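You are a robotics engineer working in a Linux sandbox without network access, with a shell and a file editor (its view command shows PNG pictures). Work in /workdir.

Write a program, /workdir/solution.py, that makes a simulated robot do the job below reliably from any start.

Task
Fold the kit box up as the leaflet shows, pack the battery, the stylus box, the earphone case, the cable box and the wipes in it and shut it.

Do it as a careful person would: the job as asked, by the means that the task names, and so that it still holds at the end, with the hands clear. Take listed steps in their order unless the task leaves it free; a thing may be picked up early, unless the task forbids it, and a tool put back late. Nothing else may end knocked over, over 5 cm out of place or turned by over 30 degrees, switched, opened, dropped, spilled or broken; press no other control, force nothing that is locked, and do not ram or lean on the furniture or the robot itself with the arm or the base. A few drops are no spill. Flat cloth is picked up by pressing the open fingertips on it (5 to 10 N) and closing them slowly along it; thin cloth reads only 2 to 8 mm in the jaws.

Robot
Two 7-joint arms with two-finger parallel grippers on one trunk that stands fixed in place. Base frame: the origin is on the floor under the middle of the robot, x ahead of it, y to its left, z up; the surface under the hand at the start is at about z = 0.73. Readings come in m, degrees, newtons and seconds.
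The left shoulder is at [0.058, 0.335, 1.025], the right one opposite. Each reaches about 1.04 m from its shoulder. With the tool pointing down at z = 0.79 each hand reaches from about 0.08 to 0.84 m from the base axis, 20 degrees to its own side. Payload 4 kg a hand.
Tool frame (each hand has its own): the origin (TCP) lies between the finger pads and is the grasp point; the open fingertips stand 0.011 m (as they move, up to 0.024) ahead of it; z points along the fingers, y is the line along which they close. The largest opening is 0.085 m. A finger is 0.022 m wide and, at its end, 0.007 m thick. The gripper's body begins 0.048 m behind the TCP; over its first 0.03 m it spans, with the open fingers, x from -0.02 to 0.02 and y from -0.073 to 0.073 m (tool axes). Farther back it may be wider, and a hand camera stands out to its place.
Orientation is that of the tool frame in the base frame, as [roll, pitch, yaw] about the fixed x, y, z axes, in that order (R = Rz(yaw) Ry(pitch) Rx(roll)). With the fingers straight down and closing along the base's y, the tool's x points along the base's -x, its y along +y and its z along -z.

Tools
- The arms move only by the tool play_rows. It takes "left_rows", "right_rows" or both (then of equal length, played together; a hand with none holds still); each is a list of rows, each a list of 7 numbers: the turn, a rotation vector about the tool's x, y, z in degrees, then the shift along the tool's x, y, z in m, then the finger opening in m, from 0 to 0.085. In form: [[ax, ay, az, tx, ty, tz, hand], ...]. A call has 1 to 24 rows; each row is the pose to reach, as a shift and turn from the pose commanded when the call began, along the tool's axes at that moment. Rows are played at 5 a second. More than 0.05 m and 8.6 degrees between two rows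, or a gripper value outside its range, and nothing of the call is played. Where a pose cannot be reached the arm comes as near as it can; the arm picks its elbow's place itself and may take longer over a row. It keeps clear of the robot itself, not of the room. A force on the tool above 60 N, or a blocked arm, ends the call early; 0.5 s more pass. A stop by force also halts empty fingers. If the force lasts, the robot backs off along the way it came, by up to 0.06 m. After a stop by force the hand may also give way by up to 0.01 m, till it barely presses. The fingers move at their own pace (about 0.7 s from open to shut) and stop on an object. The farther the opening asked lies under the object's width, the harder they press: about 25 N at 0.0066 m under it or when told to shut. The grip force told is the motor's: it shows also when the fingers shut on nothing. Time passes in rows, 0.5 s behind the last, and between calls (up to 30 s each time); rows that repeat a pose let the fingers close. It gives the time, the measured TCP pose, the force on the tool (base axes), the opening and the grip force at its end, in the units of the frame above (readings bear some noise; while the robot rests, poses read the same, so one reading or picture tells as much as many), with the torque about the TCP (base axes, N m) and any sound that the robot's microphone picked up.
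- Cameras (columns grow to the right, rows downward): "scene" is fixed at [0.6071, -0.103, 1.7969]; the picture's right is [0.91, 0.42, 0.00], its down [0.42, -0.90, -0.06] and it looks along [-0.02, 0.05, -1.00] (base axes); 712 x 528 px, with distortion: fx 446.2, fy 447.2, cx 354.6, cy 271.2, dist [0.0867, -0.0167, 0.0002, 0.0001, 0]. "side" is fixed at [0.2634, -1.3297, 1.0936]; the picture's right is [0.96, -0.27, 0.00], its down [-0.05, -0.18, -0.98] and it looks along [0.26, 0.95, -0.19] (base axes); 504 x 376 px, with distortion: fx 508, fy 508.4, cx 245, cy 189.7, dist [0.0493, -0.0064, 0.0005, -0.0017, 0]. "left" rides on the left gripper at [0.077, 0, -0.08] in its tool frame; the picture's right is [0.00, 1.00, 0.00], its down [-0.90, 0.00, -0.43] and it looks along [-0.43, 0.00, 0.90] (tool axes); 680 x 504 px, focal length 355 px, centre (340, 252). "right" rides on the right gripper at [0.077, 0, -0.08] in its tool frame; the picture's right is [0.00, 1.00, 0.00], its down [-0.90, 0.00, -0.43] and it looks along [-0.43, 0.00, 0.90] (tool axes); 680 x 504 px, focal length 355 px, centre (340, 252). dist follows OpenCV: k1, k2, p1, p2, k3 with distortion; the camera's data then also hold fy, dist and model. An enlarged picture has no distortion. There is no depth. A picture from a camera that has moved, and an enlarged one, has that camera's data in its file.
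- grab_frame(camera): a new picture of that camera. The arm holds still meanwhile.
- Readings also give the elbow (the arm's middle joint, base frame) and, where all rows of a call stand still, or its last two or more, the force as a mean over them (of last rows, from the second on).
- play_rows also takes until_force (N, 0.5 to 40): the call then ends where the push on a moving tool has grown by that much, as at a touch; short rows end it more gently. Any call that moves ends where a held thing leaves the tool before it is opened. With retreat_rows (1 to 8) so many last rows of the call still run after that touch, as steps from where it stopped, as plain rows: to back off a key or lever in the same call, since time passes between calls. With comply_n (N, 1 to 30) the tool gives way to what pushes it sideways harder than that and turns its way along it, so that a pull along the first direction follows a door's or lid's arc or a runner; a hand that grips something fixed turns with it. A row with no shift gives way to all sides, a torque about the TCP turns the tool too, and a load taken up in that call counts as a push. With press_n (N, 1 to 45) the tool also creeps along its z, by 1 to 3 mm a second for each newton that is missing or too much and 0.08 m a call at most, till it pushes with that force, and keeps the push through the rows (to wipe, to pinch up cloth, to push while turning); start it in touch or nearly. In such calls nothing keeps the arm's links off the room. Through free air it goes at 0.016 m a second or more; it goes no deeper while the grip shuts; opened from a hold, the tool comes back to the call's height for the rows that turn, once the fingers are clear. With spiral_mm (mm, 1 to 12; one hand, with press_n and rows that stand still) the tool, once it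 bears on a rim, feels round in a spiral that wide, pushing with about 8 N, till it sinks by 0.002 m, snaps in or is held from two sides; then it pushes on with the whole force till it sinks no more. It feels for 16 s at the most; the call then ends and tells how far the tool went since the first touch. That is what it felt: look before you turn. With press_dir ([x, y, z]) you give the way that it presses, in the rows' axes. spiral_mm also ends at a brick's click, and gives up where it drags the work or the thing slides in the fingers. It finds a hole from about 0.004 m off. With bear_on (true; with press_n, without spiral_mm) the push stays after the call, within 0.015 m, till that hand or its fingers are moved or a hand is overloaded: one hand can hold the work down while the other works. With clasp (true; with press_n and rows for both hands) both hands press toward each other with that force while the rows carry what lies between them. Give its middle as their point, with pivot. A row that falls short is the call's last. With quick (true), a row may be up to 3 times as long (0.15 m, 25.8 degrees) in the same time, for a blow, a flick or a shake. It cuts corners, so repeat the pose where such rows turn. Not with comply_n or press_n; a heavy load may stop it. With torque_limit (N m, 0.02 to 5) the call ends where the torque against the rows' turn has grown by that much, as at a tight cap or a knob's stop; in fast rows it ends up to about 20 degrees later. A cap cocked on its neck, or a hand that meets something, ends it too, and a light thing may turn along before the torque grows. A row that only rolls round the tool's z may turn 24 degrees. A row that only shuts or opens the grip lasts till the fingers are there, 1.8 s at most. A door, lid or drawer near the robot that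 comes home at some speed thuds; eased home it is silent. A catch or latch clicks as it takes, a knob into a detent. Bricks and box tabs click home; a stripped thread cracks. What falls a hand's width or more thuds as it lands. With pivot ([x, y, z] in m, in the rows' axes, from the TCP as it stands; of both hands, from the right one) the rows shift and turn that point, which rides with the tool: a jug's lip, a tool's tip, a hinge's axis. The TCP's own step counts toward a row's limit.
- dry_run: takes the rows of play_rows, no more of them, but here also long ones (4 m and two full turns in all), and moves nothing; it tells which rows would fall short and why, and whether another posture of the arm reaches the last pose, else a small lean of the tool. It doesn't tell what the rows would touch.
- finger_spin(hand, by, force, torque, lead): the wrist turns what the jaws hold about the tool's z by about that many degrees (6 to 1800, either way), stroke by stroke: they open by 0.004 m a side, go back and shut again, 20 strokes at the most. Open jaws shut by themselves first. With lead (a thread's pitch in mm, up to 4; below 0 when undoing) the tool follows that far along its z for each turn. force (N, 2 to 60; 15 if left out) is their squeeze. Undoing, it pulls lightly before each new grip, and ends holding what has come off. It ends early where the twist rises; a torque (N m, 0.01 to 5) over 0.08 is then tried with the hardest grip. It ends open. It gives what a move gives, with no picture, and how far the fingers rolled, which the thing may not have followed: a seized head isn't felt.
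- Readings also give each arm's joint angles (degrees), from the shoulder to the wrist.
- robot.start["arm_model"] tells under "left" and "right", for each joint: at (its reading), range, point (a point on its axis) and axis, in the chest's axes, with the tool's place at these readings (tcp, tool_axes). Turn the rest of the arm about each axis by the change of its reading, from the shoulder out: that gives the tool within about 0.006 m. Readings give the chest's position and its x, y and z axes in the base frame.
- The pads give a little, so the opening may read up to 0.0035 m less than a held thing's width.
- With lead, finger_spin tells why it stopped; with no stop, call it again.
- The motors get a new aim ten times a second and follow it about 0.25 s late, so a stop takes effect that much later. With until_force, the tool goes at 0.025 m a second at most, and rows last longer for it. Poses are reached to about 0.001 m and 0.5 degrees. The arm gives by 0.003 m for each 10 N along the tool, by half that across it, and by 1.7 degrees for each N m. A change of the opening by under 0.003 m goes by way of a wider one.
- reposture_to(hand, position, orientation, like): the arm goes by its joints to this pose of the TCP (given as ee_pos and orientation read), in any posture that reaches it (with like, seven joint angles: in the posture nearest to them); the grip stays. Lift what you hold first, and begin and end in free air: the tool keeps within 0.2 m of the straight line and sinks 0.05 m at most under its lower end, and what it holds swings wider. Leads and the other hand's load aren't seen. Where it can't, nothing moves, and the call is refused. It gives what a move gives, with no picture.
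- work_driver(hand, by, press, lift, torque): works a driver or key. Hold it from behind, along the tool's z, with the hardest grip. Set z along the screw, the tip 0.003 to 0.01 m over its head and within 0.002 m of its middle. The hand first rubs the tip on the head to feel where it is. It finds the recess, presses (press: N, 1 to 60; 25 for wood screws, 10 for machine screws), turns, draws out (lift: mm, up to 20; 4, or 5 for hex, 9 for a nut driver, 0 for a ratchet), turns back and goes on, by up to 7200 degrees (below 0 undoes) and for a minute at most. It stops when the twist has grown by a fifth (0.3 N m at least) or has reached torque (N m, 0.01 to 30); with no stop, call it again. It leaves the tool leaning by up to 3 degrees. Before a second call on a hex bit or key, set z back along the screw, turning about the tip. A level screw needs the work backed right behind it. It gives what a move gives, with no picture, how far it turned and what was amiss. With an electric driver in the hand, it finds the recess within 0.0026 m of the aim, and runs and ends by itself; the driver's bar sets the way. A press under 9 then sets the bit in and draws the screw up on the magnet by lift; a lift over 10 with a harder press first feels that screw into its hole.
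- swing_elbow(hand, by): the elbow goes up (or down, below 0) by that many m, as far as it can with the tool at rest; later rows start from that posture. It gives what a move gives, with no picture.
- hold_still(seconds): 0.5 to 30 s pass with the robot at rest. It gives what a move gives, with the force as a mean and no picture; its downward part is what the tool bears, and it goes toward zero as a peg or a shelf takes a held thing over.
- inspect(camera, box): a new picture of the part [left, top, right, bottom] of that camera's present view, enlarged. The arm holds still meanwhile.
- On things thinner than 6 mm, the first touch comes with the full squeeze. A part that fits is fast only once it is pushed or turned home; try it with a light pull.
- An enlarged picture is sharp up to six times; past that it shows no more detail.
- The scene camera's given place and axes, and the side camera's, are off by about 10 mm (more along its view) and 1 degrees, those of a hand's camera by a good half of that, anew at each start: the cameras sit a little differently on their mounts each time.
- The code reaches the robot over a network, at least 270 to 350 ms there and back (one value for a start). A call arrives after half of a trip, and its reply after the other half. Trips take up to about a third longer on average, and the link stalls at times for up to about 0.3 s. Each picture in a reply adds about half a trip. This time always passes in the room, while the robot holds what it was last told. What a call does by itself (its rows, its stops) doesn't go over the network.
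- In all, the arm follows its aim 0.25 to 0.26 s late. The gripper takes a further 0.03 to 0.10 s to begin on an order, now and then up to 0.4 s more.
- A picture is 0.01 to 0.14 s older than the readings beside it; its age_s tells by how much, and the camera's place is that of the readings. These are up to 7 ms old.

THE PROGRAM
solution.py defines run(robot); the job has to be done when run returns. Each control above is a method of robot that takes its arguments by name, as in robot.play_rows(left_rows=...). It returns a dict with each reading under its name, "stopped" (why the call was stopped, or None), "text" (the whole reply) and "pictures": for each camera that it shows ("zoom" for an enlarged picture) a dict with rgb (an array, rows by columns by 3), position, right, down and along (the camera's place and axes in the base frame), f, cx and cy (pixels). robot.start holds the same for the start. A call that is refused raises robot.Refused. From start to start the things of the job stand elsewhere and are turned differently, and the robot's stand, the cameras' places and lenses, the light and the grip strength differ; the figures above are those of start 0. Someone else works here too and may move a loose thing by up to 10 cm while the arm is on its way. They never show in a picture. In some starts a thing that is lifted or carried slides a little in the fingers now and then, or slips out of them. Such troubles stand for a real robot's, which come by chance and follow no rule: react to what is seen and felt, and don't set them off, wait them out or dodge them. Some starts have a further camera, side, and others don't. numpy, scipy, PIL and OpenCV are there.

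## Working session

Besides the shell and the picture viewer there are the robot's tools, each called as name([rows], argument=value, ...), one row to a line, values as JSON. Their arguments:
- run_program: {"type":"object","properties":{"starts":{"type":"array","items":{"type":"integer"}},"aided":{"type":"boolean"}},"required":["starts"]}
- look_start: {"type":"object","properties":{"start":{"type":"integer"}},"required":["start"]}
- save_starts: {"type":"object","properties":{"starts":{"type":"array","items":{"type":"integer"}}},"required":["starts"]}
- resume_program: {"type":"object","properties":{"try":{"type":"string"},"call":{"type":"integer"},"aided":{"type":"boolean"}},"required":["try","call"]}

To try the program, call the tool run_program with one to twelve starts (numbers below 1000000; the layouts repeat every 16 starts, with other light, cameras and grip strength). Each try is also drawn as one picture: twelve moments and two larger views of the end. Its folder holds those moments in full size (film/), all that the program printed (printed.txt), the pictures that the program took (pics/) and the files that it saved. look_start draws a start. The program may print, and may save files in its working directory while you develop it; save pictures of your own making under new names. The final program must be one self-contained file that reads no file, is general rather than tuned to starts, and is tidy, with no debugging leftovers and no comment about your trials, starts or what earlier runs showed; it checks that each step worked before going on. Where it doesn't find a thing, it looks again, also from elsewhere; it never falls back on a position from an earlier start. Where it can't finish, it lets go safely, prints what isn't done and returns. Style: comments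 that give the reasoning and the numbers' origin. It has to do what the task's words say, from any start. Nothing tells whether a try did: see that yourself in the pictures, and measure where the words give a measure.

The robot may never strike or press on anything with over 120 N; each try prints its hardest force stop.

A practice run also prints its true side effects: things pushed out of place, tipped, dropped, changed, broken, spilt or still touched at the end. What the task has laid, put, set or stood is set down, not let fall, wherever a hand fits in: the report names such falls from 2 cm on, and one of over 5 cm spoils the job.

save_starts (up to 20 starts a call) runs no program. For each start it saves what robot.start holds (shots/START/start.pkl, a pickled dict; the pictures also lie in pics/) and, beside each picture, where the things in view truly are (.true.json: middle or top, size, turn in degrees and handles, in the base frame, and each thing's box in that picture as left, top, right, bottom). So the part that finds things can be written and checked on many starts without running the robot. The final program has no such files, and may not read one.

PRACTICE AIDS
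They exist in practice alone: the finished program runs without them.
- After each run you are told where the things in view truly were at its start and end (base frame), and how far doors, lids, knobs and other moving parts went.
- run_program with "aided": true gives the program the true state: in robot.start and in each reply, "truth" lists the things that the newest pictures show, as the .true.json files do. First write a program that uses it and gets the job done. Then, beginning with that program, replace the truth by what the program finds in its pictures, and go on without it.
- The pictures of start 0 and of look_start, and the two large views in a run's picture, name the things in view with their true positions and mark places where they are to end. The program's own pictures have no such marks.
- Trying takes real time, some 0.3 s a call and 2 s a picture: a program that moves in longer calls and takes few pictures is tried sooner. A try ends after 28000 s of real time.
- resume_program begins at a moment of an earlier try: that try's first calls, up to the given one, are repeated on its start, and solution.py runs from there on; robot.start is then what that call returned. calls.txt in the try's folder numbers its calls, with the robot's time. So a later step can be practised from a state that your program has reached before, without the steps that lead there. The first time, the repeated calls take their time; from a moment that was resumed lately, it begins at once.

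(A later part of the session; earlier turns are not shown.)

```bash
cd /workdir && cat src/c_fold.py
```

```text
# The shut fingers are 12 mm thick and 22 mm wide at their end.
FACE = 6.0
# Where the left hand works the front wall: far enough from the middle to leave room for the right hand.
ROLL_X = -65.0
# Moment per mm of crease (N mm/mm): a peak as it breaks, at 15 to 20 degrees, then a plateau.
PEAK, PLATEAU = 1.45, 0.8


class Flap(namedtuple("Flap", "point inward height width")):
    """A flat flap: the place on its crease where it is worked, the way it folds, and its size."""

    def at(self, inward, z):
        return vec(*self.point, z) + self.n * inward

    @property
    def n(self):
        return vec(*self.inward, 0)

    def along(self, angle):
        """From the crease to the free edge, with the flap folded by `angle`."""
        return -self.n * cos(angle) + UP * sin(angle)

    def back(self, angle):
        """The normal of its outer face."""
        return -self.n * sin(angle) - UP * cos(angle)


class Folder:
    """Folds the blank: one hand pins it to the table, the other works."""

    def __init__(self, arms, eyes):
        self.arms, self.eyes = arms, eyes
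        self.box, self.table_edge, self.folds = None, None, {}
        self.holder, self.anchor, self.pressure = None, None, 0.0

    def search(self):
        """Looks for the box all over the table, with the hands out of the scene camera's way."""
        model, view = box_model(self.folds), self.eyes.view("scene")
        score, box = view.search(model, vec(500, -120), vec(280, 330), range(-48, 49, 3))
        self.box, support = self.eyes.fit(model, box, [view], (12, 5, 3))
        note("search", score, support)
        if score < 0.3 or support < 15:
            raise Trouble("the box cannot be seen")
        return view

    def survey(self):
        """Finds the blank and the table's edge, and calibrates the cameras: each hand's sees half of the blank or more."""
        self.arms.home(420)
        for height in (280, 240, 320):
            whole = self.search()
            x, y = self.box.origin[:2]
            self.arms.move(BASE, {"left": [To((x, y + 250, height))], "right": [To((x, y - 300, height))]})
            views = [self.eyes.view(camera) for camera in Eyes.CAMERAS]
            self.box = self.eyes.calibrate(box_model({}), self.box, views)
            check(self, "found"); note(np.round(self.eyes.mounts.ravel(), 1))
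            if self.eyes.mounts.any():
                self.table_edge = self.eyes.table_edge([self.eyes.view("scene", whole.picture), *views], self.box)
                check(self, "edge")
                return
            self.arms.park()
        raise Trouble("the cameras do not agree on the blank")

    def measure(self, strict=True):
        """Corrects the box's pose from the three cameras. Returns False if it is not near where it was.

        A true fit rests on 80 mm of edge or more and has no card outside its outline. A false one rests
        on 70 mm at the most, and a tenth or more of the band round it is card.
        """
        views = [self.eyes.close_up(self.box.to_base((0, -60, 0))[:2], 300), self.eyes.view("left"), self.eyes.view("right")]
        model, before = box_model(self.folds), self.box
        self.box, support = self.eyes.fit(model, before, views, (14, 6, 3), calibrate=not self.folds)
        note("measure", support, views[0].spill(model, self.box), *before.to_local(self.box.origin)[:2], self.box.yaw - before.yaw)
        check(self, "measured")
        if support < (30 + 500 * views[0].spill(model, self.box) if strict else 15):
            self.arms.park()
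            self.search()
            return False
        return np.linalg.norm(self.box.origin - before.origin) + 3 * abs(self.box.yaw - before.yaw) < 20

    def look_from(self, **poses):
        """Brings the hands to poses over the box and measures it; if it has moved, they follow it and look again."""
        for attempt in range(5):
            self.arms.move(self.box, {hand: [pose] for hand, pose in poses.items()})
            if self.measure(strict=attempt < 2):
                return
        raise Trouble("the box cannot be measured")

    def go(self, hand, *way, touching=False, **options):
        """Moves one hand. The holder renews its pressure and leans against the worker's push meanwhile."""
        ways, in_touch = {hand: way}, [hand] if touching else []
        if self.holder not in (None, hand):
            tip = self.tip(self.holder)
            ways[self.holder] = [STAY if point.tip is None else To(tip, load=self.brace(point.load)) for point in way]
            in_touch.append(self.holder)
        done = self.arms.move(self.box, ways, touching=in_touch, **options)
        self.follow()
        return done

    def brace(self, load):
        """Pad on card holds 0.5 of the pressure and card on table 0.38; each takes about half the push."""
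        push = -0.55 * np.asarray(load, float) * (1, 1, 0)
        return UP * self.pressure + push * min(1.0, 0.42 * self.pressure / max(np.linalg.norm(push), 1e-6))

    def both(self, left, right, **options):
        return self.arms.move(self.box, {"left": left, "right": right}, **options)

    def tip(self, hand):
        return self.box.to_local(self.arms.tip(hand))

    def force(self, hand):
        return self.arms.force(hand) @ self.box.axes

    def follow(self):
        """The pads grip the card better than the table does, so the blank goes where the holder goes."""
        if self.holder:
            tip = self.arms.tip(self.holder)
            self.box.origin[:2] += (tip - self.anchor)[:2]
            self.anchor = tip

    def leaning(self, hand, x, y, toward):
        """An attitude that bears on both pads and leans as far as it takes to reach the point."""
        for lean in range(28, 50):
            attitude = pointing(toward - 180, lean, toward)
            wrist = self.box.to_base((x, y, 40)) - 333 * self.box.axes @ attitude[:, 2]
            if np.linalg.norm(wrist - SHOULDER[hand]) < 700:
                break
        return attitude

    def press(self, force):
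        """Sets the holder's pressure, as far as the arm can bear it without counting as blocked."""
        self.pressure = min(force, 26 / self.arms.give(self.holder, self.anchor)[2, 2])

    def pin(self, hand, x, y, force, attitude=None):
        self.go(hand, To((x, y, 70), attitude, 0), To((x, y, 12)), To((x, y, CARD)))
        self.holder, self.anchor = hand, self.arms.tip(hand)
        self.go(hand, To((x, y, CARD), load=UP * 0.7 * force), STAY, step=7)
        self.press(force)
        show(self, hand, "pin")

    def unpin(self, height=80):
        hand = self.holder
        tip = self.tip(hand)
        self.go(hand, To(tip, load=UP * 3), step=9, touching=True)
        self.holder = None
        self.go(hand, To(tip + UP * 10), To((*tip[:2], height)))

    def pry(self, hand, flap):
        """Raises a flat flap by pushing on its cut edge and carrying the edge up by friction.

        Pad on edge holds half of the push, so the push is kept near three times the force that breaks
        the crease. Returns False if the fingertips did not find the edge.
        """
        n, need = flap.n, PEAK * flap.width / flap.height
        self.press((6 + 2.1 * need) / 0.88 + need + 3)
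        push = min(6 + 2.1 * need, 0.8 * self.pressure)
        edge = flap.at(-flap.height - FACE, 0)
        out = edge - n * 8
        # A lean for reach lifts one corner of the pad. If that one led, it would ride over the card, so the hand turns a little.
        square = self.box.axes.T @ self.arms.wanted[hand]
        fingers = lean_for_reach(hand, self.box.to_base(edge), self.arms.wanted[hand])[:, 2] @ self.box.axes
        self.go(hand, To(out + UP * 8, turn(UP, np.clip(60 * fingers @ np.cross(UP, n), -3, 3)) @ square))
        self.go(hand, To(out, load=UP * 7), To(edge, load=UP * 8 - n * 2), To(edge, load=UP * 10 - n * 0.85 * push), STAY, step=5)
        show(self, hand, "half")
        # The forces now felt set the push exactly and ease the fingertips off the table; the edge may start to rise.
        self.go(hand, To(self.tip(hand) * (1, 1, 0), load=UP * 8 - n * push), STAY, step=5, touching=True)
        show(self, hand, "edge")
        tip, felt = self.tip(hand), self.force(hand)
        # Fingertips that slide on the table or on top of the card meet no more than friction.
        if -felt @ n - 0.5 * felt[2] < 0.3 * push:
            self.go(hand, To(tip + UP * 8 - n * 5), To(out + UP * 30, square), step=15)
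            return False
        self.box.origin += self.box.axes @ n * ((tip - edge) @ n)
        edge, arc = self.tip(hand) * (1, 1, 0), []
        for angle, share in ((0, -0.4), (3, 0.4), (7, 0.7), (12, 0.9), (18, 1), (25, 0.95), (33, 0.8), (42, 0.7), (51, 0.6), (60, 0.6)):
            load = flap.along(angle) * push * min(1, 1.5 - angle / 65) + flap.back(angle) * need * share
            if flap.height * sin(angle) > tip[2] - 1:
                arc.append(To(edge + (n + flap.along(angle)) * flap.height, load=load))
        self.go(hand, *arc, step=8, touching=True)
        show(self, hand, "arc")
        tip = self.tip(hand)
        self.go(hand, To(tip - n * 8), To((*(out - n * 5)[:2], tip[2]), square), step=15)
        return True

    def crease(self, hand, flap, end, press, passes):
        """Pushes a raised flap over to `end`; it springs back to about 0.55 of that, more with each pass."""
        radius = flap.height - 14
        force = PLATEAU * flap.width / radius

        def on(angle, load):
            corner = flap.at(0, CARD / 2) + flap.along(angle) * radius + flap.back(angle) * CARD / 2
            return To(corner - flap.n * FACE, load=flap.back(angle) * load)

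        way = [To(flap.at(-flap.height - 19, 25)), To(flap.at(-flap.height - 19, 2))]
        for angle in (25, 45, 65, 88):
            tip = flap.at(-flap.height * cos(angle) - 10, 2.5 + 0.75 * flap.height * (sin(angle) - sin(25)))
            way.append(To(tip, load=flap.back(angle) * force * 0.6 * (angle > 25)))
        over = [on(angle, force) for angle in np.linspace(105, end, 2 + int(end - 105) // 16)]
        over += [on(end, force + press)] + [STAY] * 3
        self.go(hand, *way, *over, step=14)
        show(self, hand, "crease")
        again = ([on(min(end - 15, 140), 1), on(105, 0)] + over[1:]) * (passes - 1)
        self.go(hand, *again, on(min(end - 15, 140), 1), on(100, 0), To(flap.at(-28, radius + 6)), To(flap.at(-28, 70)), step=16)

    def stands(self, hand, flap):
        """Whether the hand's camera sees the table where the outer third of the flap lay."""
        spots = self.box.to_base([flap.at(-share * flap.height, 0) + np.cross(UP, flap.n) * aside
                                  for share in (0.65, 0.75, 0.85) for aside in range(-25, 26, 5)])
        card = np.nan_to_num(self.eyes.view(hand).likeness(spots[:, :2], CARD_COLOUR)).mean()
        note("stands", card)
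        return card < 0.4

    def fold_flap(self, hand, heading, flap, spot, toward, end, press=0.0, passes=1):
        """Folds a flap with one hand while the other, leaning `toward`, pins the blank at `spot` and stays there."""
        holder = OTHER[hand]
        for attempt in range(4):
            attitude = self.leaning(holder, *spot, toward)
            self.look_from(**{holder: To((spot[0] + 40 * cos(toward), spot[1] + 40 * sin(toward), 100), attitude, 0),
                              hand: To(flap.at(-flap.height - 14, 100), pointing(heading), 0)})
            self.pin(holder, *spot, 22, attitude)
            # A flap that an earlier attempt left half raised offers no edge, but can be pushed over.
            if self.pry(hand, flap) or attempt:
                self.crease(hand, flap, end, press, passes)
                if self.stands(hand, flap):
                    return
            self.arms.rise(hand, 100)
            self.unpin(100)
        raise Trouble("a flap could not be folded up")

    def fold_ear(self, hand, side, end, shift=0.0):
        """Squeezes an ear flat against its side wall, from where it springs back to square.

        The push starts low and far out on the ear, or the wall would give instead of the ear's crease. Then one
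        finger carries the ear round while the other backs the wall. With the wall in the jaws, the blank
        can be slid away from the robot by `shift`.
        """
        low = 21 if end > 0 else 14

        def at(inward, past, z=low, opening=None):
            return To((side * (HALF_X - inward), end * (EAR_Y + past), z), opening=opening)

        self.go(hand, at(-40, 42, 70, 0), at(-40, 42))
        self.go(hand, at(-14, 42), at(2, 38), at(14, 29, 21), at(0, 24, 22, 48), STAY, at(0, -20, 24), To(opening=24),
                at(1.5, -20, 24, 3), STAY, STAY, step=15)
        show(self, hand, "squeeze"); see(self, "squeeze")
        if abs(shift) > 3:
            self.unpin()
            self.go(hand, To(self.tip(hand) + vec(shift, 0, 0) @ self.box.axes), STAY, step=15, touching=True)
            self.box.origin[0] += shift
        self.go(hand, To(opening=24), at(0, -20, 24, 48), at(0, 24, 24), at(0, 24, 70), step=20)

    def near_side_spot(self):
        """Where along the near side to pry, and how much table lies in front of its edge there.

        The fingertips need 18 mm of table; short of that the middle is best, or else farther from the shoulder.
        """
        def margin(y):
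            return self.box.to_base((-HALF_X - WALL, y, 0))[0] - self.table_edge

        def cost(y):
            span = np.linalg.norm((self.box.to_base((-175, y, 0)) - SHOULDER["right"])[:2])
            return 20 * max(0, 18 - margin(y)) + 2 * max(0, 262 - span) + abs(y)

        y = min(range(-45, 46, 5), key=cost)
        return y, margin(y)

    def raise_sides(self):
        """The side that has room to be pried goes first; the blank is then slid to make room for the other."""
        self.look_from(left=To((0, 90, 190), pointing(-90), 0), right=To((0, -200, 190), pointing(90), 0))
        first = -1 if self.near_side_spot()[1] > 22 else 1
        for side in (first, -first):
            x, y = -40 * side, self.near_side_spot()[0] if side < 0 else 0
            self.fold_flap("right", 90, Flap((side * HALF_X, y), (-side, 0), WALL, 2 * HALF_Y), (x, y), 90, 148, press=13, passes=3)
            see(self, "side")
            self.press(20)
            self.fold_ear("right", side, 1)
            if side != first:
                shift = 0
            elif side < 0:
                shift = min(0, self.table_edge + 176 - self.box.origin[0])
            else:
                shift = max(0, 34 - self.near_side_spot()[1])
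            self.fold_ear("right", side, -1, shift)
            self.folds.update({("side", side): (83, 6), ("front ear", side): (97, 10), ("back ear", side): (97, 10)})
            see(self, "ear")
            if self.holder:
                self.unpin()
            self.both([To((x, 150, 100))], [To((110 * side, -130, 100))])

    def raise_front(self):
        """The inner wall is folded up first; it is then the handle by which the front wall is raised."""
        hand = "left"
        crest = WALL + WALL_TOP
        self.look_from(left=To((0, 170, 100), pointing(-180)), right=To((0, -130, 100)))
        # A thing may lie right at the blank's edge. Coming off the card, the fingers edge it aside rather than land on it.
        self.go(hand, To((0, 160, 40)), To((0, 160, 10)), To((0, 194, 10)), To((0, 188, 40)), step=15)
        self.fold_flap(hand, -180, Flap((0, HALF_Y + crest - 3), (0, -1), INNER + 3, 2 * HALF_X), (0, -50), -90, 122)
        self.go(hand, To((0, 135, 66), opening=60), STAY, STAY)
        self.go(hand, To((0, 133, 18)), To((0, 131, 18), opening=30), To((0, HALF_Y + crest, 18), opening=0), STAY, STAY,
                step=30)
        show(self, hand, "pinch")
        self.go(hand, *[To((0, HALF_Y + crest * cos(a), 18 + crest * sin(a)), load=(0, 7 * sin(a), -7 * cos(a)))
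                        for a in range(10, 91, 10)], STAY, step=20)
        show(self, hand, "up"); see(self, "up")
        self.go(hand, To((0, 88, 68)), To((0, 98, 70), opening=44), To((0, 108, 110)))

    def roll_front(self):
        """One finger rolls the inner wall over and down while the other backs the front wall; then they close on it."""
        def lead(y, z, opening=36, load=(0, 0, 0)):
            return To((ROLL_X, y + opening / 2, z), opening=opening, load=load)

        self.go("left", lead(146, 110), lead(146, 62), lead(106, 68), lead(86, 76, load=(0, 3, 0)), step=30)
        self.go("left", lead(68, 76, load=(0, 4, 2)), lead(58, 67, load=(0, 4, 4)), lead(53, 55, load=(0, 2, 6)),
                lead(52, 43, load=(0, 0, 11)), STAY, step=8)
        show(self, "left", "over")
        self.go("left", lead(48, 40, 31, (0, 0, 10)), lead(48, 33, 31, (0, 0, 14)), STAY, step=5)
        show(self, "left", "half")
        self.go("left", lead(56, 28, 23, (0, 0, 12)), STAY, lead(63, 23, 16, (0, 0, 7)), STAY, step=5)
        show(self, "left", "most")
        self.go("left", lead(70, 22, 5), STAY, STAY, step=5)
        show(self, "left", "shut")
        see(self, "rolled")

    def flatten_front(self):
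        """The right jaws reach below the rolled wall's free edge; from there they have the leverage to press it flat."""
        def straddle(outer, z, opening):
            return To((-ROLL_X, outer - opening / 2, z), pointing(0), opening)

        self.go("right", To((-ROLL_X, 0, 80), pointing(0), 56), straddle(86, 80, 56), straddle(86, 50, 56))
        self.go("right", straddle(86, 9, 56), step=20)
        self.go("right", straddle(83, 9, 44), straddle(82, 9, 30), straddle(81, 9, 16), straddle(74, 9, 0), STAY, STAY, step=8)
        show(self, "right", "flat"); show(self, "left", "   "); see(self, "flat")
        self.go("left", To(opening=20), STAY, To((ROLL_X, 73, 14)), To(opening=0), STAY, STAY, step=15)
        show(self, "right", "both"); show(self, "left", "   "); see(self, "both")
        middle = self.tip("right")[1]
        self.go("right", To(opening=30), STAY, To((-ROLL_X, middle, 75)), To((-ROLL_X, middle - 20, 80), pointing(90, 12, -90), 0))
        return middle

    def lock_front(self, middle):
        """Presses on the wall's top, which lies at Y = `middle`, till its two tabs click; that takes about 45 N.

        The top still slopes, so a push inward adds to the moment that levels it. The left jaws ease their grip,
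        to let the inner wall slide, and draw it down.
        """
        top = vec(-ROLL_X, middle - 1, 48)
        self.both([To(opening=6)], [To(top + UP * 20), To(top + UP * 6), To(top, load=UP * 15), STAY], step=15)
        show(self, "right", "on"); show(self, "left", "   ")
        for force in (44, 50, 53):
            if self.arms.clicks >= 2 or self.tip("right")[2] < 35:
                break
            self.both([To(self.tip("left") - UP * 2, load=UP * 12), STAY, STAY, STAY],
                      [To(self.tip("right") - UP * 2, load=(0, 9, force)), STAY, STAY, STAY], step=5, touching=SHOULDER, bend=45)
            show(self, "right", "top"); show(self, "left", "   "); see(self, "top")
        self.both([To(self.tip("left"))], [To(top + UP * 6), To(top + UP * 60)], step=12)
        see(self, "locked")

    def close_front(self):
        """Rolls the front wall over the ears and locks it; without both clicks it is flattened and pressed anew."""
        self.roll_front()
        self.unpin()
        for _ in range(4):
            self.lock_front(self.flatten_front())
            if self.arms.clicks >= 2:
                self.folds.update({"front wall": (89, 1), "wall top": (91, 0), "inner wall": (90, 0)})
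                for side in (1, -1):
                    self.folds.update({("side", side): (90, 1), ("front ear", side): (90, 0)})
                return
        raise Trouble("the front wall's tabs did not click home")

    def slide(self, place):
        """Slides the box to a new place by its front wall."""
        grip = To((ROLL_X, 73, 22), pointing(-180))
        self.go("left", grip, To(opening=0), STAY)
        self.box = place
        self.go("left", grip, STAY, step=15)
        self.go("left", To(opening=34), To((ROLL_X, 73, 100)), To((0, 60, 110), pointing(-110)))

    def square_up(self):
        """Both wings need table beside them, short of the leaflet, and the left hand has to reach the lid."""
        self.go("right", To((60, -120, 110)), To((0, -250, 110), pointing(90)))
        front = self.box.to_base((0, HALF_Y, 0))[1] + max(0, 45 - abs(self.box.yaw))
        self.slide(Frame(np.clip(480, self.table_edge + 191, self.table_edge + 223), front - HALF_Y, 0))

    def azimuth(self, hand, x, y):
        """The way for the hand to lean over a point of the box: toward its shoulder, but not over the near wing."""
        out = self.box.to_local(SHOULDER[hand])[:2] - (x, y)
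        return min(115, math.degrees(math.atan2(out[1], out[0])))

    def crease_lid_flaps(self):
        """Wings and tuck flap are creased while the table backs the lid.

        Laid right over, the wings spring back to square. The tuck flap is left short of that: the lid has no catch,
        and only the flap's push on the front wall keeps it shut.
        """
        for side in (1, -1):
            if side < 0 and self.box.origin[0] < 450:
                # The near wing would lie too close under the right shoulder; the far one no longer needs room.
                self.go("left", To((ROLL_X, 73, 100), pointing(-180), 34))
                self.slide(Frame(self.table_edge + 256, self.box.origin[1], 0))
            spot = (-45 * side, -180)
            self.fold_flap("right", 90, Flap((side * LID_X, -200), (-side, 0), WING, 130), spot, self.azimuth("left", *spot),
                           170, press=12, passes=2)
            self.folds["wing", side] = (96, 4)
            see(self, "wing", at=(0, -130, 20))
            self.unpin(100)
            self.both([To((0, -40, 110))], [To((110 * side, -290, 100))])
        self.fold_flap("right", 0, Flap((0, LID_END), (0, 1), TUCK, 210), (-10, -172), self.azimuth("left", -10, -172), 105)
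        self.folds["tuck flap"] = (60, 6)
        see(self, "flap", at=(0, -130, 20))
        self.unpin(100)

    def behind_lid(self, angle, offset):
        """Back wall and lid go up as one panel; this is a point `offset` behind its far corner and 20 mm lower."""
        return vec(0, -HALF_Y - PANEL * cos(angle) - offset, PANEL * sin(angle) - 20)

    def raise_back(self):
        """Lifting the lid by a wing breaks the back wall's crease and leaves room for the fingers behind it.

        A crease gives at once when it is bent back, so the jaws hold the wing a little past square.
        """
        def hold(angle, above=0.0, opening=None):
            lift = turn((-1, 0, 0), angle)
            attitude = lift @ turn((0, -1, 0), 10) @ pointing(90, 22, -90)
            tip = vec(0, -HALF_Y, 0) + lift @ vec(LID_X - 3.5, -135, 19 + above)
            return To(tip - UP * lowest_corner(attitude, 3), attitude, opening)

        def push(angle, offset=8.0):
            """The fingers lean away, so that they bear on the lid's corner and clear the flap that sticks out there."""
            return To(self.behind_lid(angle, offset), pointing(90, 25, -90), 0, (0, -1.5, 0))

        self.both([To((-40, 0, 110), pointing(-180, 24, 90), 0)], [To((100, -280, 100))])
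        self.look_from(left=To((-40, 0, 110)), right=hold(0, 60, 34))
        self.pin("left", -40, 0, 24)
        self.go("right", hold(0), To(opening=0), STAY, step=30)
        show(self, "right", "pinch")
        self.go("right", *[hold(angle) for angle in range(7, 50, 7)], STAY, step=20)
        show(self, "right", "lifted"); see(self, "lifted", at=(0, -130, 20))
        self.go("right", To(opening=34), To((100, -180, 170)), To((0, -310, 150), pointing(90, 25, -90), 0))
        see(self, "let go", at=(0, -130, 20))
        self.go("right", push(12, 35))
        self.go("right", *[push(angle) for angle in np.linspace(12, 94, 8)], STAY, STAY, step=20)
        show(self, "right", "back"); see(self, "back", at=(0, -130, 20))
        self.go("right", *[push(angle, 15) for angle in (75, 60, 45)], To((0, -290, 120)), To((0, -300, 240), pointing(0)), step=30)
        self.unpin(120)
        self.folds.update({"back wall": (38, 8), "lid": (3, 6)})
        see(self, "rest", at=(0, -130, 20))

    def lower_lid(self):
        """The right jaws cup back wall and lid; the left fingers back the light box, then tuck the flap in."""
        hinge = vec(0, -HALF_Y, WALL + CARD / 2)

        def jaws(front, lean, load=(0, 0, 0)):
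            """The open right hand, with the inner edge of its front fingertip at `front`."""
            attitude = pointing(0, lean, -90)
            middle = front - 42.5 * vec(0, cos(lean), sin(lean))
            return To(middle - UP * lowest_corner(attitude, 85), attitude, 85, load)

        def behind(angle, clear=0.0):
            return jaws(self.behind_lid(angle, 12.5 + clear) + UP * 5, 10)

        def on(elevation, radius, lean):
            out = CARD / 2 + 9 * max(0, sin(elevation - lean))
            return jaws(hinge + turn((1, 0, 0), elevation) @ vec(0, radius, out), lean, 2 * vec(0, -sin(elevation), cos(elevation)))

        def cup(elevation, load, gap=0.0):
            lean = elevation + 6.5
            return jaws(vec(0, -HALF_Y - CARD / 2 - gap, 38) + 85 * vec(0, cos(lean), sin(lean)), lean, load)

        def tuck(elevation, angle, radius=24, force=0.0):
            """The left fingertips' upper edge on the flap, which hangs `angle` forward of plumb."""
            edge = hinge + turn((1, 0, 0), elevation) @ vec(0, PANEL - WALL, 0) + turn((1, 0, 0), angle) @ vec(0, CARD / 2, -radius)
            return To(edge + (0, 9.5, -11), load=force * vec(0, cos(angle), sin(angle)))

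        self.arms.travel("left", self.box, (0, 130, 110), 90, 30, 90, 60)
        self.arms.travel("right", self.box, (0, -320, 240), 0)
        self.look_from(left=To((0, 130, 110)), right=jaws(vec(0, -280, 220), 10))
        self.both([To((0, 105, 28)), To((0, 88, 26))], [behind(30, 30)])
        self.go("right", *[behind(angle) for angle in (35, 50, 65, 80, 92)], on(80, 127, 12), on(70, 118, 16), on(58, 105, 22),
                on(46, 90, 28), on(36, 76, 32), cup(28, (0, -1, 2), 9), step=15)
        show(self, "right", "cup"); show(self, "left", "   "); see(self, "cup")
        self.go("right", cup(26, (0, -5, 2)), STAY, step=6)
        show(self, "right", "clamp"); show(self, "left", "   "); see(self, "clamp")
        self.go("left", To((0, 125, 30)), To((0, 125, 85)))
        self.both([tuck(20, 75, 30), tuck(20, 50), tuck(20, 35, force=3), tuck(20, 20, force=5), tuck(20, 5, force=6), STAY],
                  [cup(20, (0, -1, 2)), STAY, cup(20, (0, -2, 2)), cup(20, (0, -4, 3)), cup(20, (0, -5, 3)), STAY], step=8)
        show(self, "right", "tuck"); show(self, "left", "   "); see(self, "tuck"); see(self, "tuck", cam="left")
        self.both([tuck(15, 3, 23, 6), tuck(10, 0, 13, 6), STAY], [cup(15, (0, -5, 4)), cup(10, (0, -5, 5)), STAY], step=5)
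        show(self, "right", "in"); show(self, "left", "   "); see(self, "in")
        self.go("left", To((0, 100, 55)), To((0, 110, 30)), To((0, 88, 26)), step=20)
        see(self, "in")
        self.go("right", cup(5, (0, -3, 5)), cup(0, (0, -4, 6)), cup(-2, (0, -5, 12)), STAY, STAY, step=5)
        show(self, "right", "home"); show(self, "left", "   "); see(self, "home")
        self.go("right", cup(0, (0, -2, 0)), cup(3, (0, 0, 0), 5), STAY, step=4)
        show(self, "right", "off"); see(self, "off")
        self.both([To((0, 120, 32)), To((0, 140, 120))], [jaws(vec(0, -40, 100), 10), jaws(vec(0, -200, 230), 10)])
        see(self, "end"); see(self, "end", cam="left")

    def is_shut(self):
        """Seen at a slant from behind, a lid that gapes by 10 mm stands out 14 mm past the shut box's outline."""
        self.arms.travel("right", self.box, (0, -130, 220), -75, 35, -75)
        self.go("right", To((0, -120, 160)))
        views = [self.eyes.close_up(self.box.origin[:2], 300), self.eyes.view("left"), self.eyes.view("right")]
        self.go("right", To((0, -130, 220)))
        model = box_model({**self.folds, "back wall": (89, 1), "lid": (92, 2), "tuck flap": (87, 0),
                           ("back ear", 1): (93, 0), ("back ear", -1): (93, 0)})
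        box, support = self.eyes.fit(model, self.box, views, (14, 6, 3))
        note("shut", support, *[view.spill(model, box) for view in views], *self.box.to_local(box.origin)[:2])
        return max(view.spill(model, box) for view in views) < 0.06

    def shut_lid(self):
        for _ in range(3):
            self.lower_lid()
            if self.is_shut():
                return
            self.folds.update({"back wall": (65, 25), "lid": (55, 35)})
        raise Trouble("the lid does not stay shut")
```

```bash
cd /workdir && cat src/d_pack.py src/e_main.py
```

```text
# The things to pack, with their width, length and height, and where each goes: the middle in the box's frame
# and the direction of its length. Fingers need 17 mm beside a thing and 29 mm toward a wall, so the long things
# lie along the back, where the wall leans away, and the short ones in a row in front of them, 23 mm apart.
Thing = namedtuple("Thing", "name colour size place lengthwise")
THINGS = (Thing("battery", (-0.14, 0.22), (44, 88, 19), (-56, -32), 0),
          Thing("stylus box", (0.9, -0.05), (24, 105, 17), (48, -40), 0),
          Thing("earphone case", WHITE, (42, 52, 19), (-64, 26), 90),
          Thing("cable box", (0.3, -0.8), (38, 66, 18), (64, 17), 90),
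          Thing("wipes", (-0.57, 0.0), (40, 56, 17), (0, 25), 90))
# Heights of the fingertips: when they grip a thing on the table, and when they carry it over the 48 mm walls.
GRIP, CARRY = 4.0, 66.0


class Packer:
    """Puts the things into the open box, looking before each grip and after each release."""

    def __init__(self, folder):
        self.folder, self.arms, self.eyes = folder, folder.arms, folder.eyes
        self.hand = None

    def find(self, thing, view, middle, span):
        """Looks only in the clear part of the table.

        Past it lie a pale floor, the leaflets (410 mm from the edge) and another job's blue jig (490 mm from the box),
        which could pass for the white case or the battery.
        """
        view.box, edge = self.folder.box, self.folder.table_edge
        low, high = np.clip([middle[:2] - span, middle[:2] + span], (edge + 20, -1000), (edge + 400, view.box.origin[1] + 465))
        lying = self.eyes.find(block_model(thing), view, (low + high) / 2, (high - low) / 2)
        return lying if lying and lying.origin[0] < edge + 405 else None

    def overview(self):
        """Where each thing lies according to the scene camera; None for those it does not show."""
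        self.arms.park([self.hand] if self.hand else SHOULDER)
        self.hand = None
        middle = vec(self.folder.table_edge + 205, self.folder.box.origin[1] + 200)
        view = self.eyes.close_up(middle, 430)
        return {thing: self.find(thing, view, middle, (205, 360)) for thing in THINGS}

    def search(self, thing):
        """Looks for a thing with the scene camera, and then all along the table with the left hand's."""
        lying = self.overview()[thing]
        for y in (280, 20, 400):
            if lying is None:
                spot = vec(self.folder.table_edge + 190, self.folder.box.origin[1] + y)
                self.take("left")
                self.arms.travel("left", BASE, (*spot, 240), -90, opening=85)
                lying = self.find(thing, self.eyes.view("left"), spot, (220, 160))
        return lying

    def take(self, hand):
        """Only one hand at a time is over the table."""
        if self.hand not in (None, hand):
            self.arms.park([self.hand])
        self.hand = hand

    def plan(self, thing, lying):
        """Chooses the hand, its headings at both ends, and the pitch that lets it reach both.

        The pitch has to be the same at both ends for the thing to land flat. The hand's camera, which sticks out
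        by 100 mm, has to stay off the leaflets: they stand 410 mm behind the table's edge and lean back by 1 in 2.
        """
        box, plans = self.folder.box, []
        ends = lying.to_base((0, 0, GRIP)), box.to_base((*thing.place, GRIP + CARD))
        for hand, (low, high) in HEADINGS.items():
            picks, drops = ([h for h in yaw + np.arange(-540, 541, 180) if low <= h <= high]
                            for yaw in (lying.yaw, box.yaw + thing.lengthwise))
            for pick, drop, pitch in itertools.product(picks, drops, range(-24, 25, 4)):
                cost = abs(pitch) * (1 if pitch > 0 else 1.5) + abs(pick - drop) / 30 + 10 * (hand == "right")
                for tip, heading, weight in zip(ends, (pick, drop), (1.5, 6)):
                    attitude = pointing(heading, pitch, heading + 180)
                    span = np.linalg.norm(tip - 333 * attitude[:, 2] - SHOULDER[hand])
                    camera = BASE.to_local(tip + attitude @ (100, 0, -90))
                    cost += weight * max(0, span - 705, 265 - span)
                    cost += 4 * max(0, camera[0] - camera[2] / 2 - self.folder.table_edge - 385)
                plans.append((cost, hand, pick, drop, pitch))
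        return min(plans)[1:]

    def fly(self, spot, height, heading, pitch, opening=None):
        """Moves the working hand over a spot; it turns only while it is well away from the leaflets."""
        arms, hand, limit = self.arms, self.hand, self.folder.table_edge + 300
        here = BASE.to_local(arms.tip(hand))
        if here[0] > limit + 5 and not arms.move(BASE, {hand: [To((limit, *here[1:]))]}):
            return False
        # The raised lid stands up to 190 mm high behind the box.
        level = max(height, here[2]) if here[1] < self.folder.box.origin[1] - HALF_Y else min(here[2], height + 60)
        return (arms.travel(hand, BASE, (min(spot[0], limit), spot[1], level), heading, pitch, heading + 180, opening)
                and (level < height + 3 and spot[0] < limit or arms.move(BASE, {hand: [To((*spot[:2], height))]})))

    def look(self, thing):
        """Finds a thing within 130 mm of the working hand."""
        return self.find(thing, self.eyes.view(self.hand), self.arms.tip(self.hand), (130, 130))

    def packed(self, thing, lying, tolerance):
        """Wings and tuck flap come down 109 mm to either side and 63 mm in front of the middle."""
        width, length, _ = thing.size
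        corners = self.folder.box.to_local(lying.to_base([(x, y, 0) for x, y in strip(length / 2, -width / 2, width / 2)]))
        astray = np.linalg.norm(corners[:, :2].mean(axis=0) - thing.place)
        note("lies", thing.name, *corners[:, :2].mean(axis=0), (lying.yaw - self.folder.box.yaw - thing.lengthwise + 90) % 180 - 90)
        return astray < tolerance and np.abs(corners[:, 0]).max() < 108 and -70 < corners[:, 1].min() and corners[:, 1].max() < 62

    def descend(self, spot, height, attitude=None):
        """Comes down to within 22 mm of `height`, slowly so that the arm settles, and the rest of the way by touch.

        A light touch may be no more than a jolt or a springy ear, so it only counts if a firmer push meets it too.
        """
        arms, hand = self.arms, self.hand
        return (arms.move(BASE, {hand: [To(spot + UP * (height + 52), attitude), To(spot + UP * (height + 22)), STAY]}, step=15)
                and any(arms.move(BASE, {hand: [To(spot + UP * height), STAY]}, until_force=force) for force in (4, 8)))

    def grip(self, thing, lying, heading, pitch, along):
        """Grips a thing `along` from its middle and lifts it. Returns how high the fingertips were, or None."""
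        arms, hand = self.arms, self.hand
        spot = lying.to_base((along, 0, 0)) - UP * TABLE
        arrived = self.descend(spot, GRIP, pointing(heading, pitch, heading + 180))
        height = GRIP if arrived else arms.tip(hand)[2] - TABLE + 1
        arms.move(BASE, {hand: [To(spot + UP * height, opening=thing.size[0] - 9), STAY, STAY]})
        show(self.folder, hand, "grip"); note("aim", *self.folder.box.to_local(spot)[:2])
        height = arms.tip(hand)[2] - TABLE
        if arms.width(hand) < thing.size[0] - 6:
            return None
        return height if arms.move(BASE, {hand: [To(spot + UP * (height + CARRY - GRIP))]}, step=20) else None

    def lay(self, thing, heading, pitch, height):
        """Carries the thing to its place and sets it down by touch; a look shows whether it has slid in the fingers."""
        arms, hand = self.arms, self.hand
        place = self.folder.box.to_base((*thing.place, 0)) - UP * TABLE
        if not self.fly(place, height + CARRY - GRIP, heading, pitch):
            return False
        tip = BASE.to_local(arms.tip(hand))
        held, support = self.eyes.fit(block_model(thing, tip[2] - height), Frame(*tip[:2], heading), [self.eyes.view(hand)], (20, 8, 3))
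        note("held", support, *Frame(*tip[:2], heading).to_local(held.origin)[:2], held.yaw - heading)
        if support > 8:
            place[:2] += tip[:2] - held.origin[:2]
        self.descend(place, height + CARD - 4)
        show(self.folder, hand, "down")
        return True

    def let_go(self, thing):
        """The jaws open only a little, as the neighbours lie close."""
        tip = BASE.to_local(self.arms.tip(self.hand))
        self.arms.move(BASE, {self.hand: [To(tip, opening=thing.size[0] + 7), STAY, To(tip + UP * 25), To((*tip[:2], CARRY + 10))]}, step=25)

    def pack_thing(self, thing, lying):
        """Packs a thing; if it has been moved, slips or lands badly, it is found and gripped anew."""
        misses = 0
        for attempt in range(10):
            lying = lying or self.search(thing)
            if lying is None:
                raise Trouble(f"the {thing.name} cannot be found")
            hand, pick, drop, pitch = self.plan(thing, lying)
            note("plan", thing.name, hand, pick, drop, pitch)
            self.take(hand)
            among_others = np.abs(self.folder.box.to_local(lying.origin)[:2] / (HALF_X, HALF_Y)).max() < 1
            self.fly(lying.origin, CARRY, pick, pitch, thing.size[0] + (9 if among_others else 18))
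            expected, lying = lying, self.look(thing)
            check(self.folder, thing.name, lying)
            if lying is None:
                continue
            turned = (lying.yaw - expected.yaw + 90) % 180 - 90
            if np.linalg.norm(lying.origin - expected.origin) > 20 or abs(turned) > 15:
                continue
            height = self.grip(thing, lying, pick + turned, pitch, (0, 0.2, -0.2)[misses % 3] * thing.size[1])
            misses += height is None
            # A thing that lands high has either slid down in the fingers or come to rest on a neighbour.
            laid = (height is not None and self.lay(thing, drop, pitch, height)
                    and self.arms.tip(hand)[2] - TABLE - height < CARD + 8 + 2 * attempt)
            self.let_go(thing)
            lying = self.look(thing) or self.search(thing)
            check(self.folder, thing.name, lying)
            # What was felt to land in its place, and shows nowhere else, lies there in the shade.
            if laid and (lying is None or self.packed(thing, lying, 10 + 4 * attempt)):
                return
        raise Trouble(f"the {thing.name} could not be packed")

    def pack(self):
        """Packs the things in the task's order, then checks from above that none has left its place."""
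        self.arms.park()
        self.arms.home(420)
        for done in range(4):
            found = self.overview()
            self.folder.measure()
            astray = [thing for thing, lying in found.items() if not (self.packed(thing, lying, 60) if lying else done)]
            if not astray:
                return
            for thing in astray:
                self.pack_thing(thing, found[thing])
        raise Trouble("not all things stay in the box")


def run(robot):
    folder = Folder(Arms(robot), Eyes(robot))
    steps = [("find the blank", folder.survey),
             ("fold up the sides and ears", folder.raise_sides),
             ("raise the front wall", folder.raise_front),
             ("roll and lock the front wall", folder.close_front),
             ("square up the box", folder.square_up),
             ("crease the lid's flaps", folder.crease_lid_flaps),
             ("raise the back wall", folder.raise_back),
             ("pack the things", Packer(folder).pack),
             ("shut the lid", folder.shut_lid)]
    try:
        while steps:
            stage(folder, steps[0][0])
            steps[0][1]()
            steps.pop(0)
        print("The box is folded, packed and shut.")
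    except (Trouble, robot.Refused) as trouble:
        print(f"Stopped: {trouble}. Not done: {', '.join(name for name, _ in steps)}.")
        with suppress(Trouble, robot.Refused):
            folder.arms.withdraw()
```

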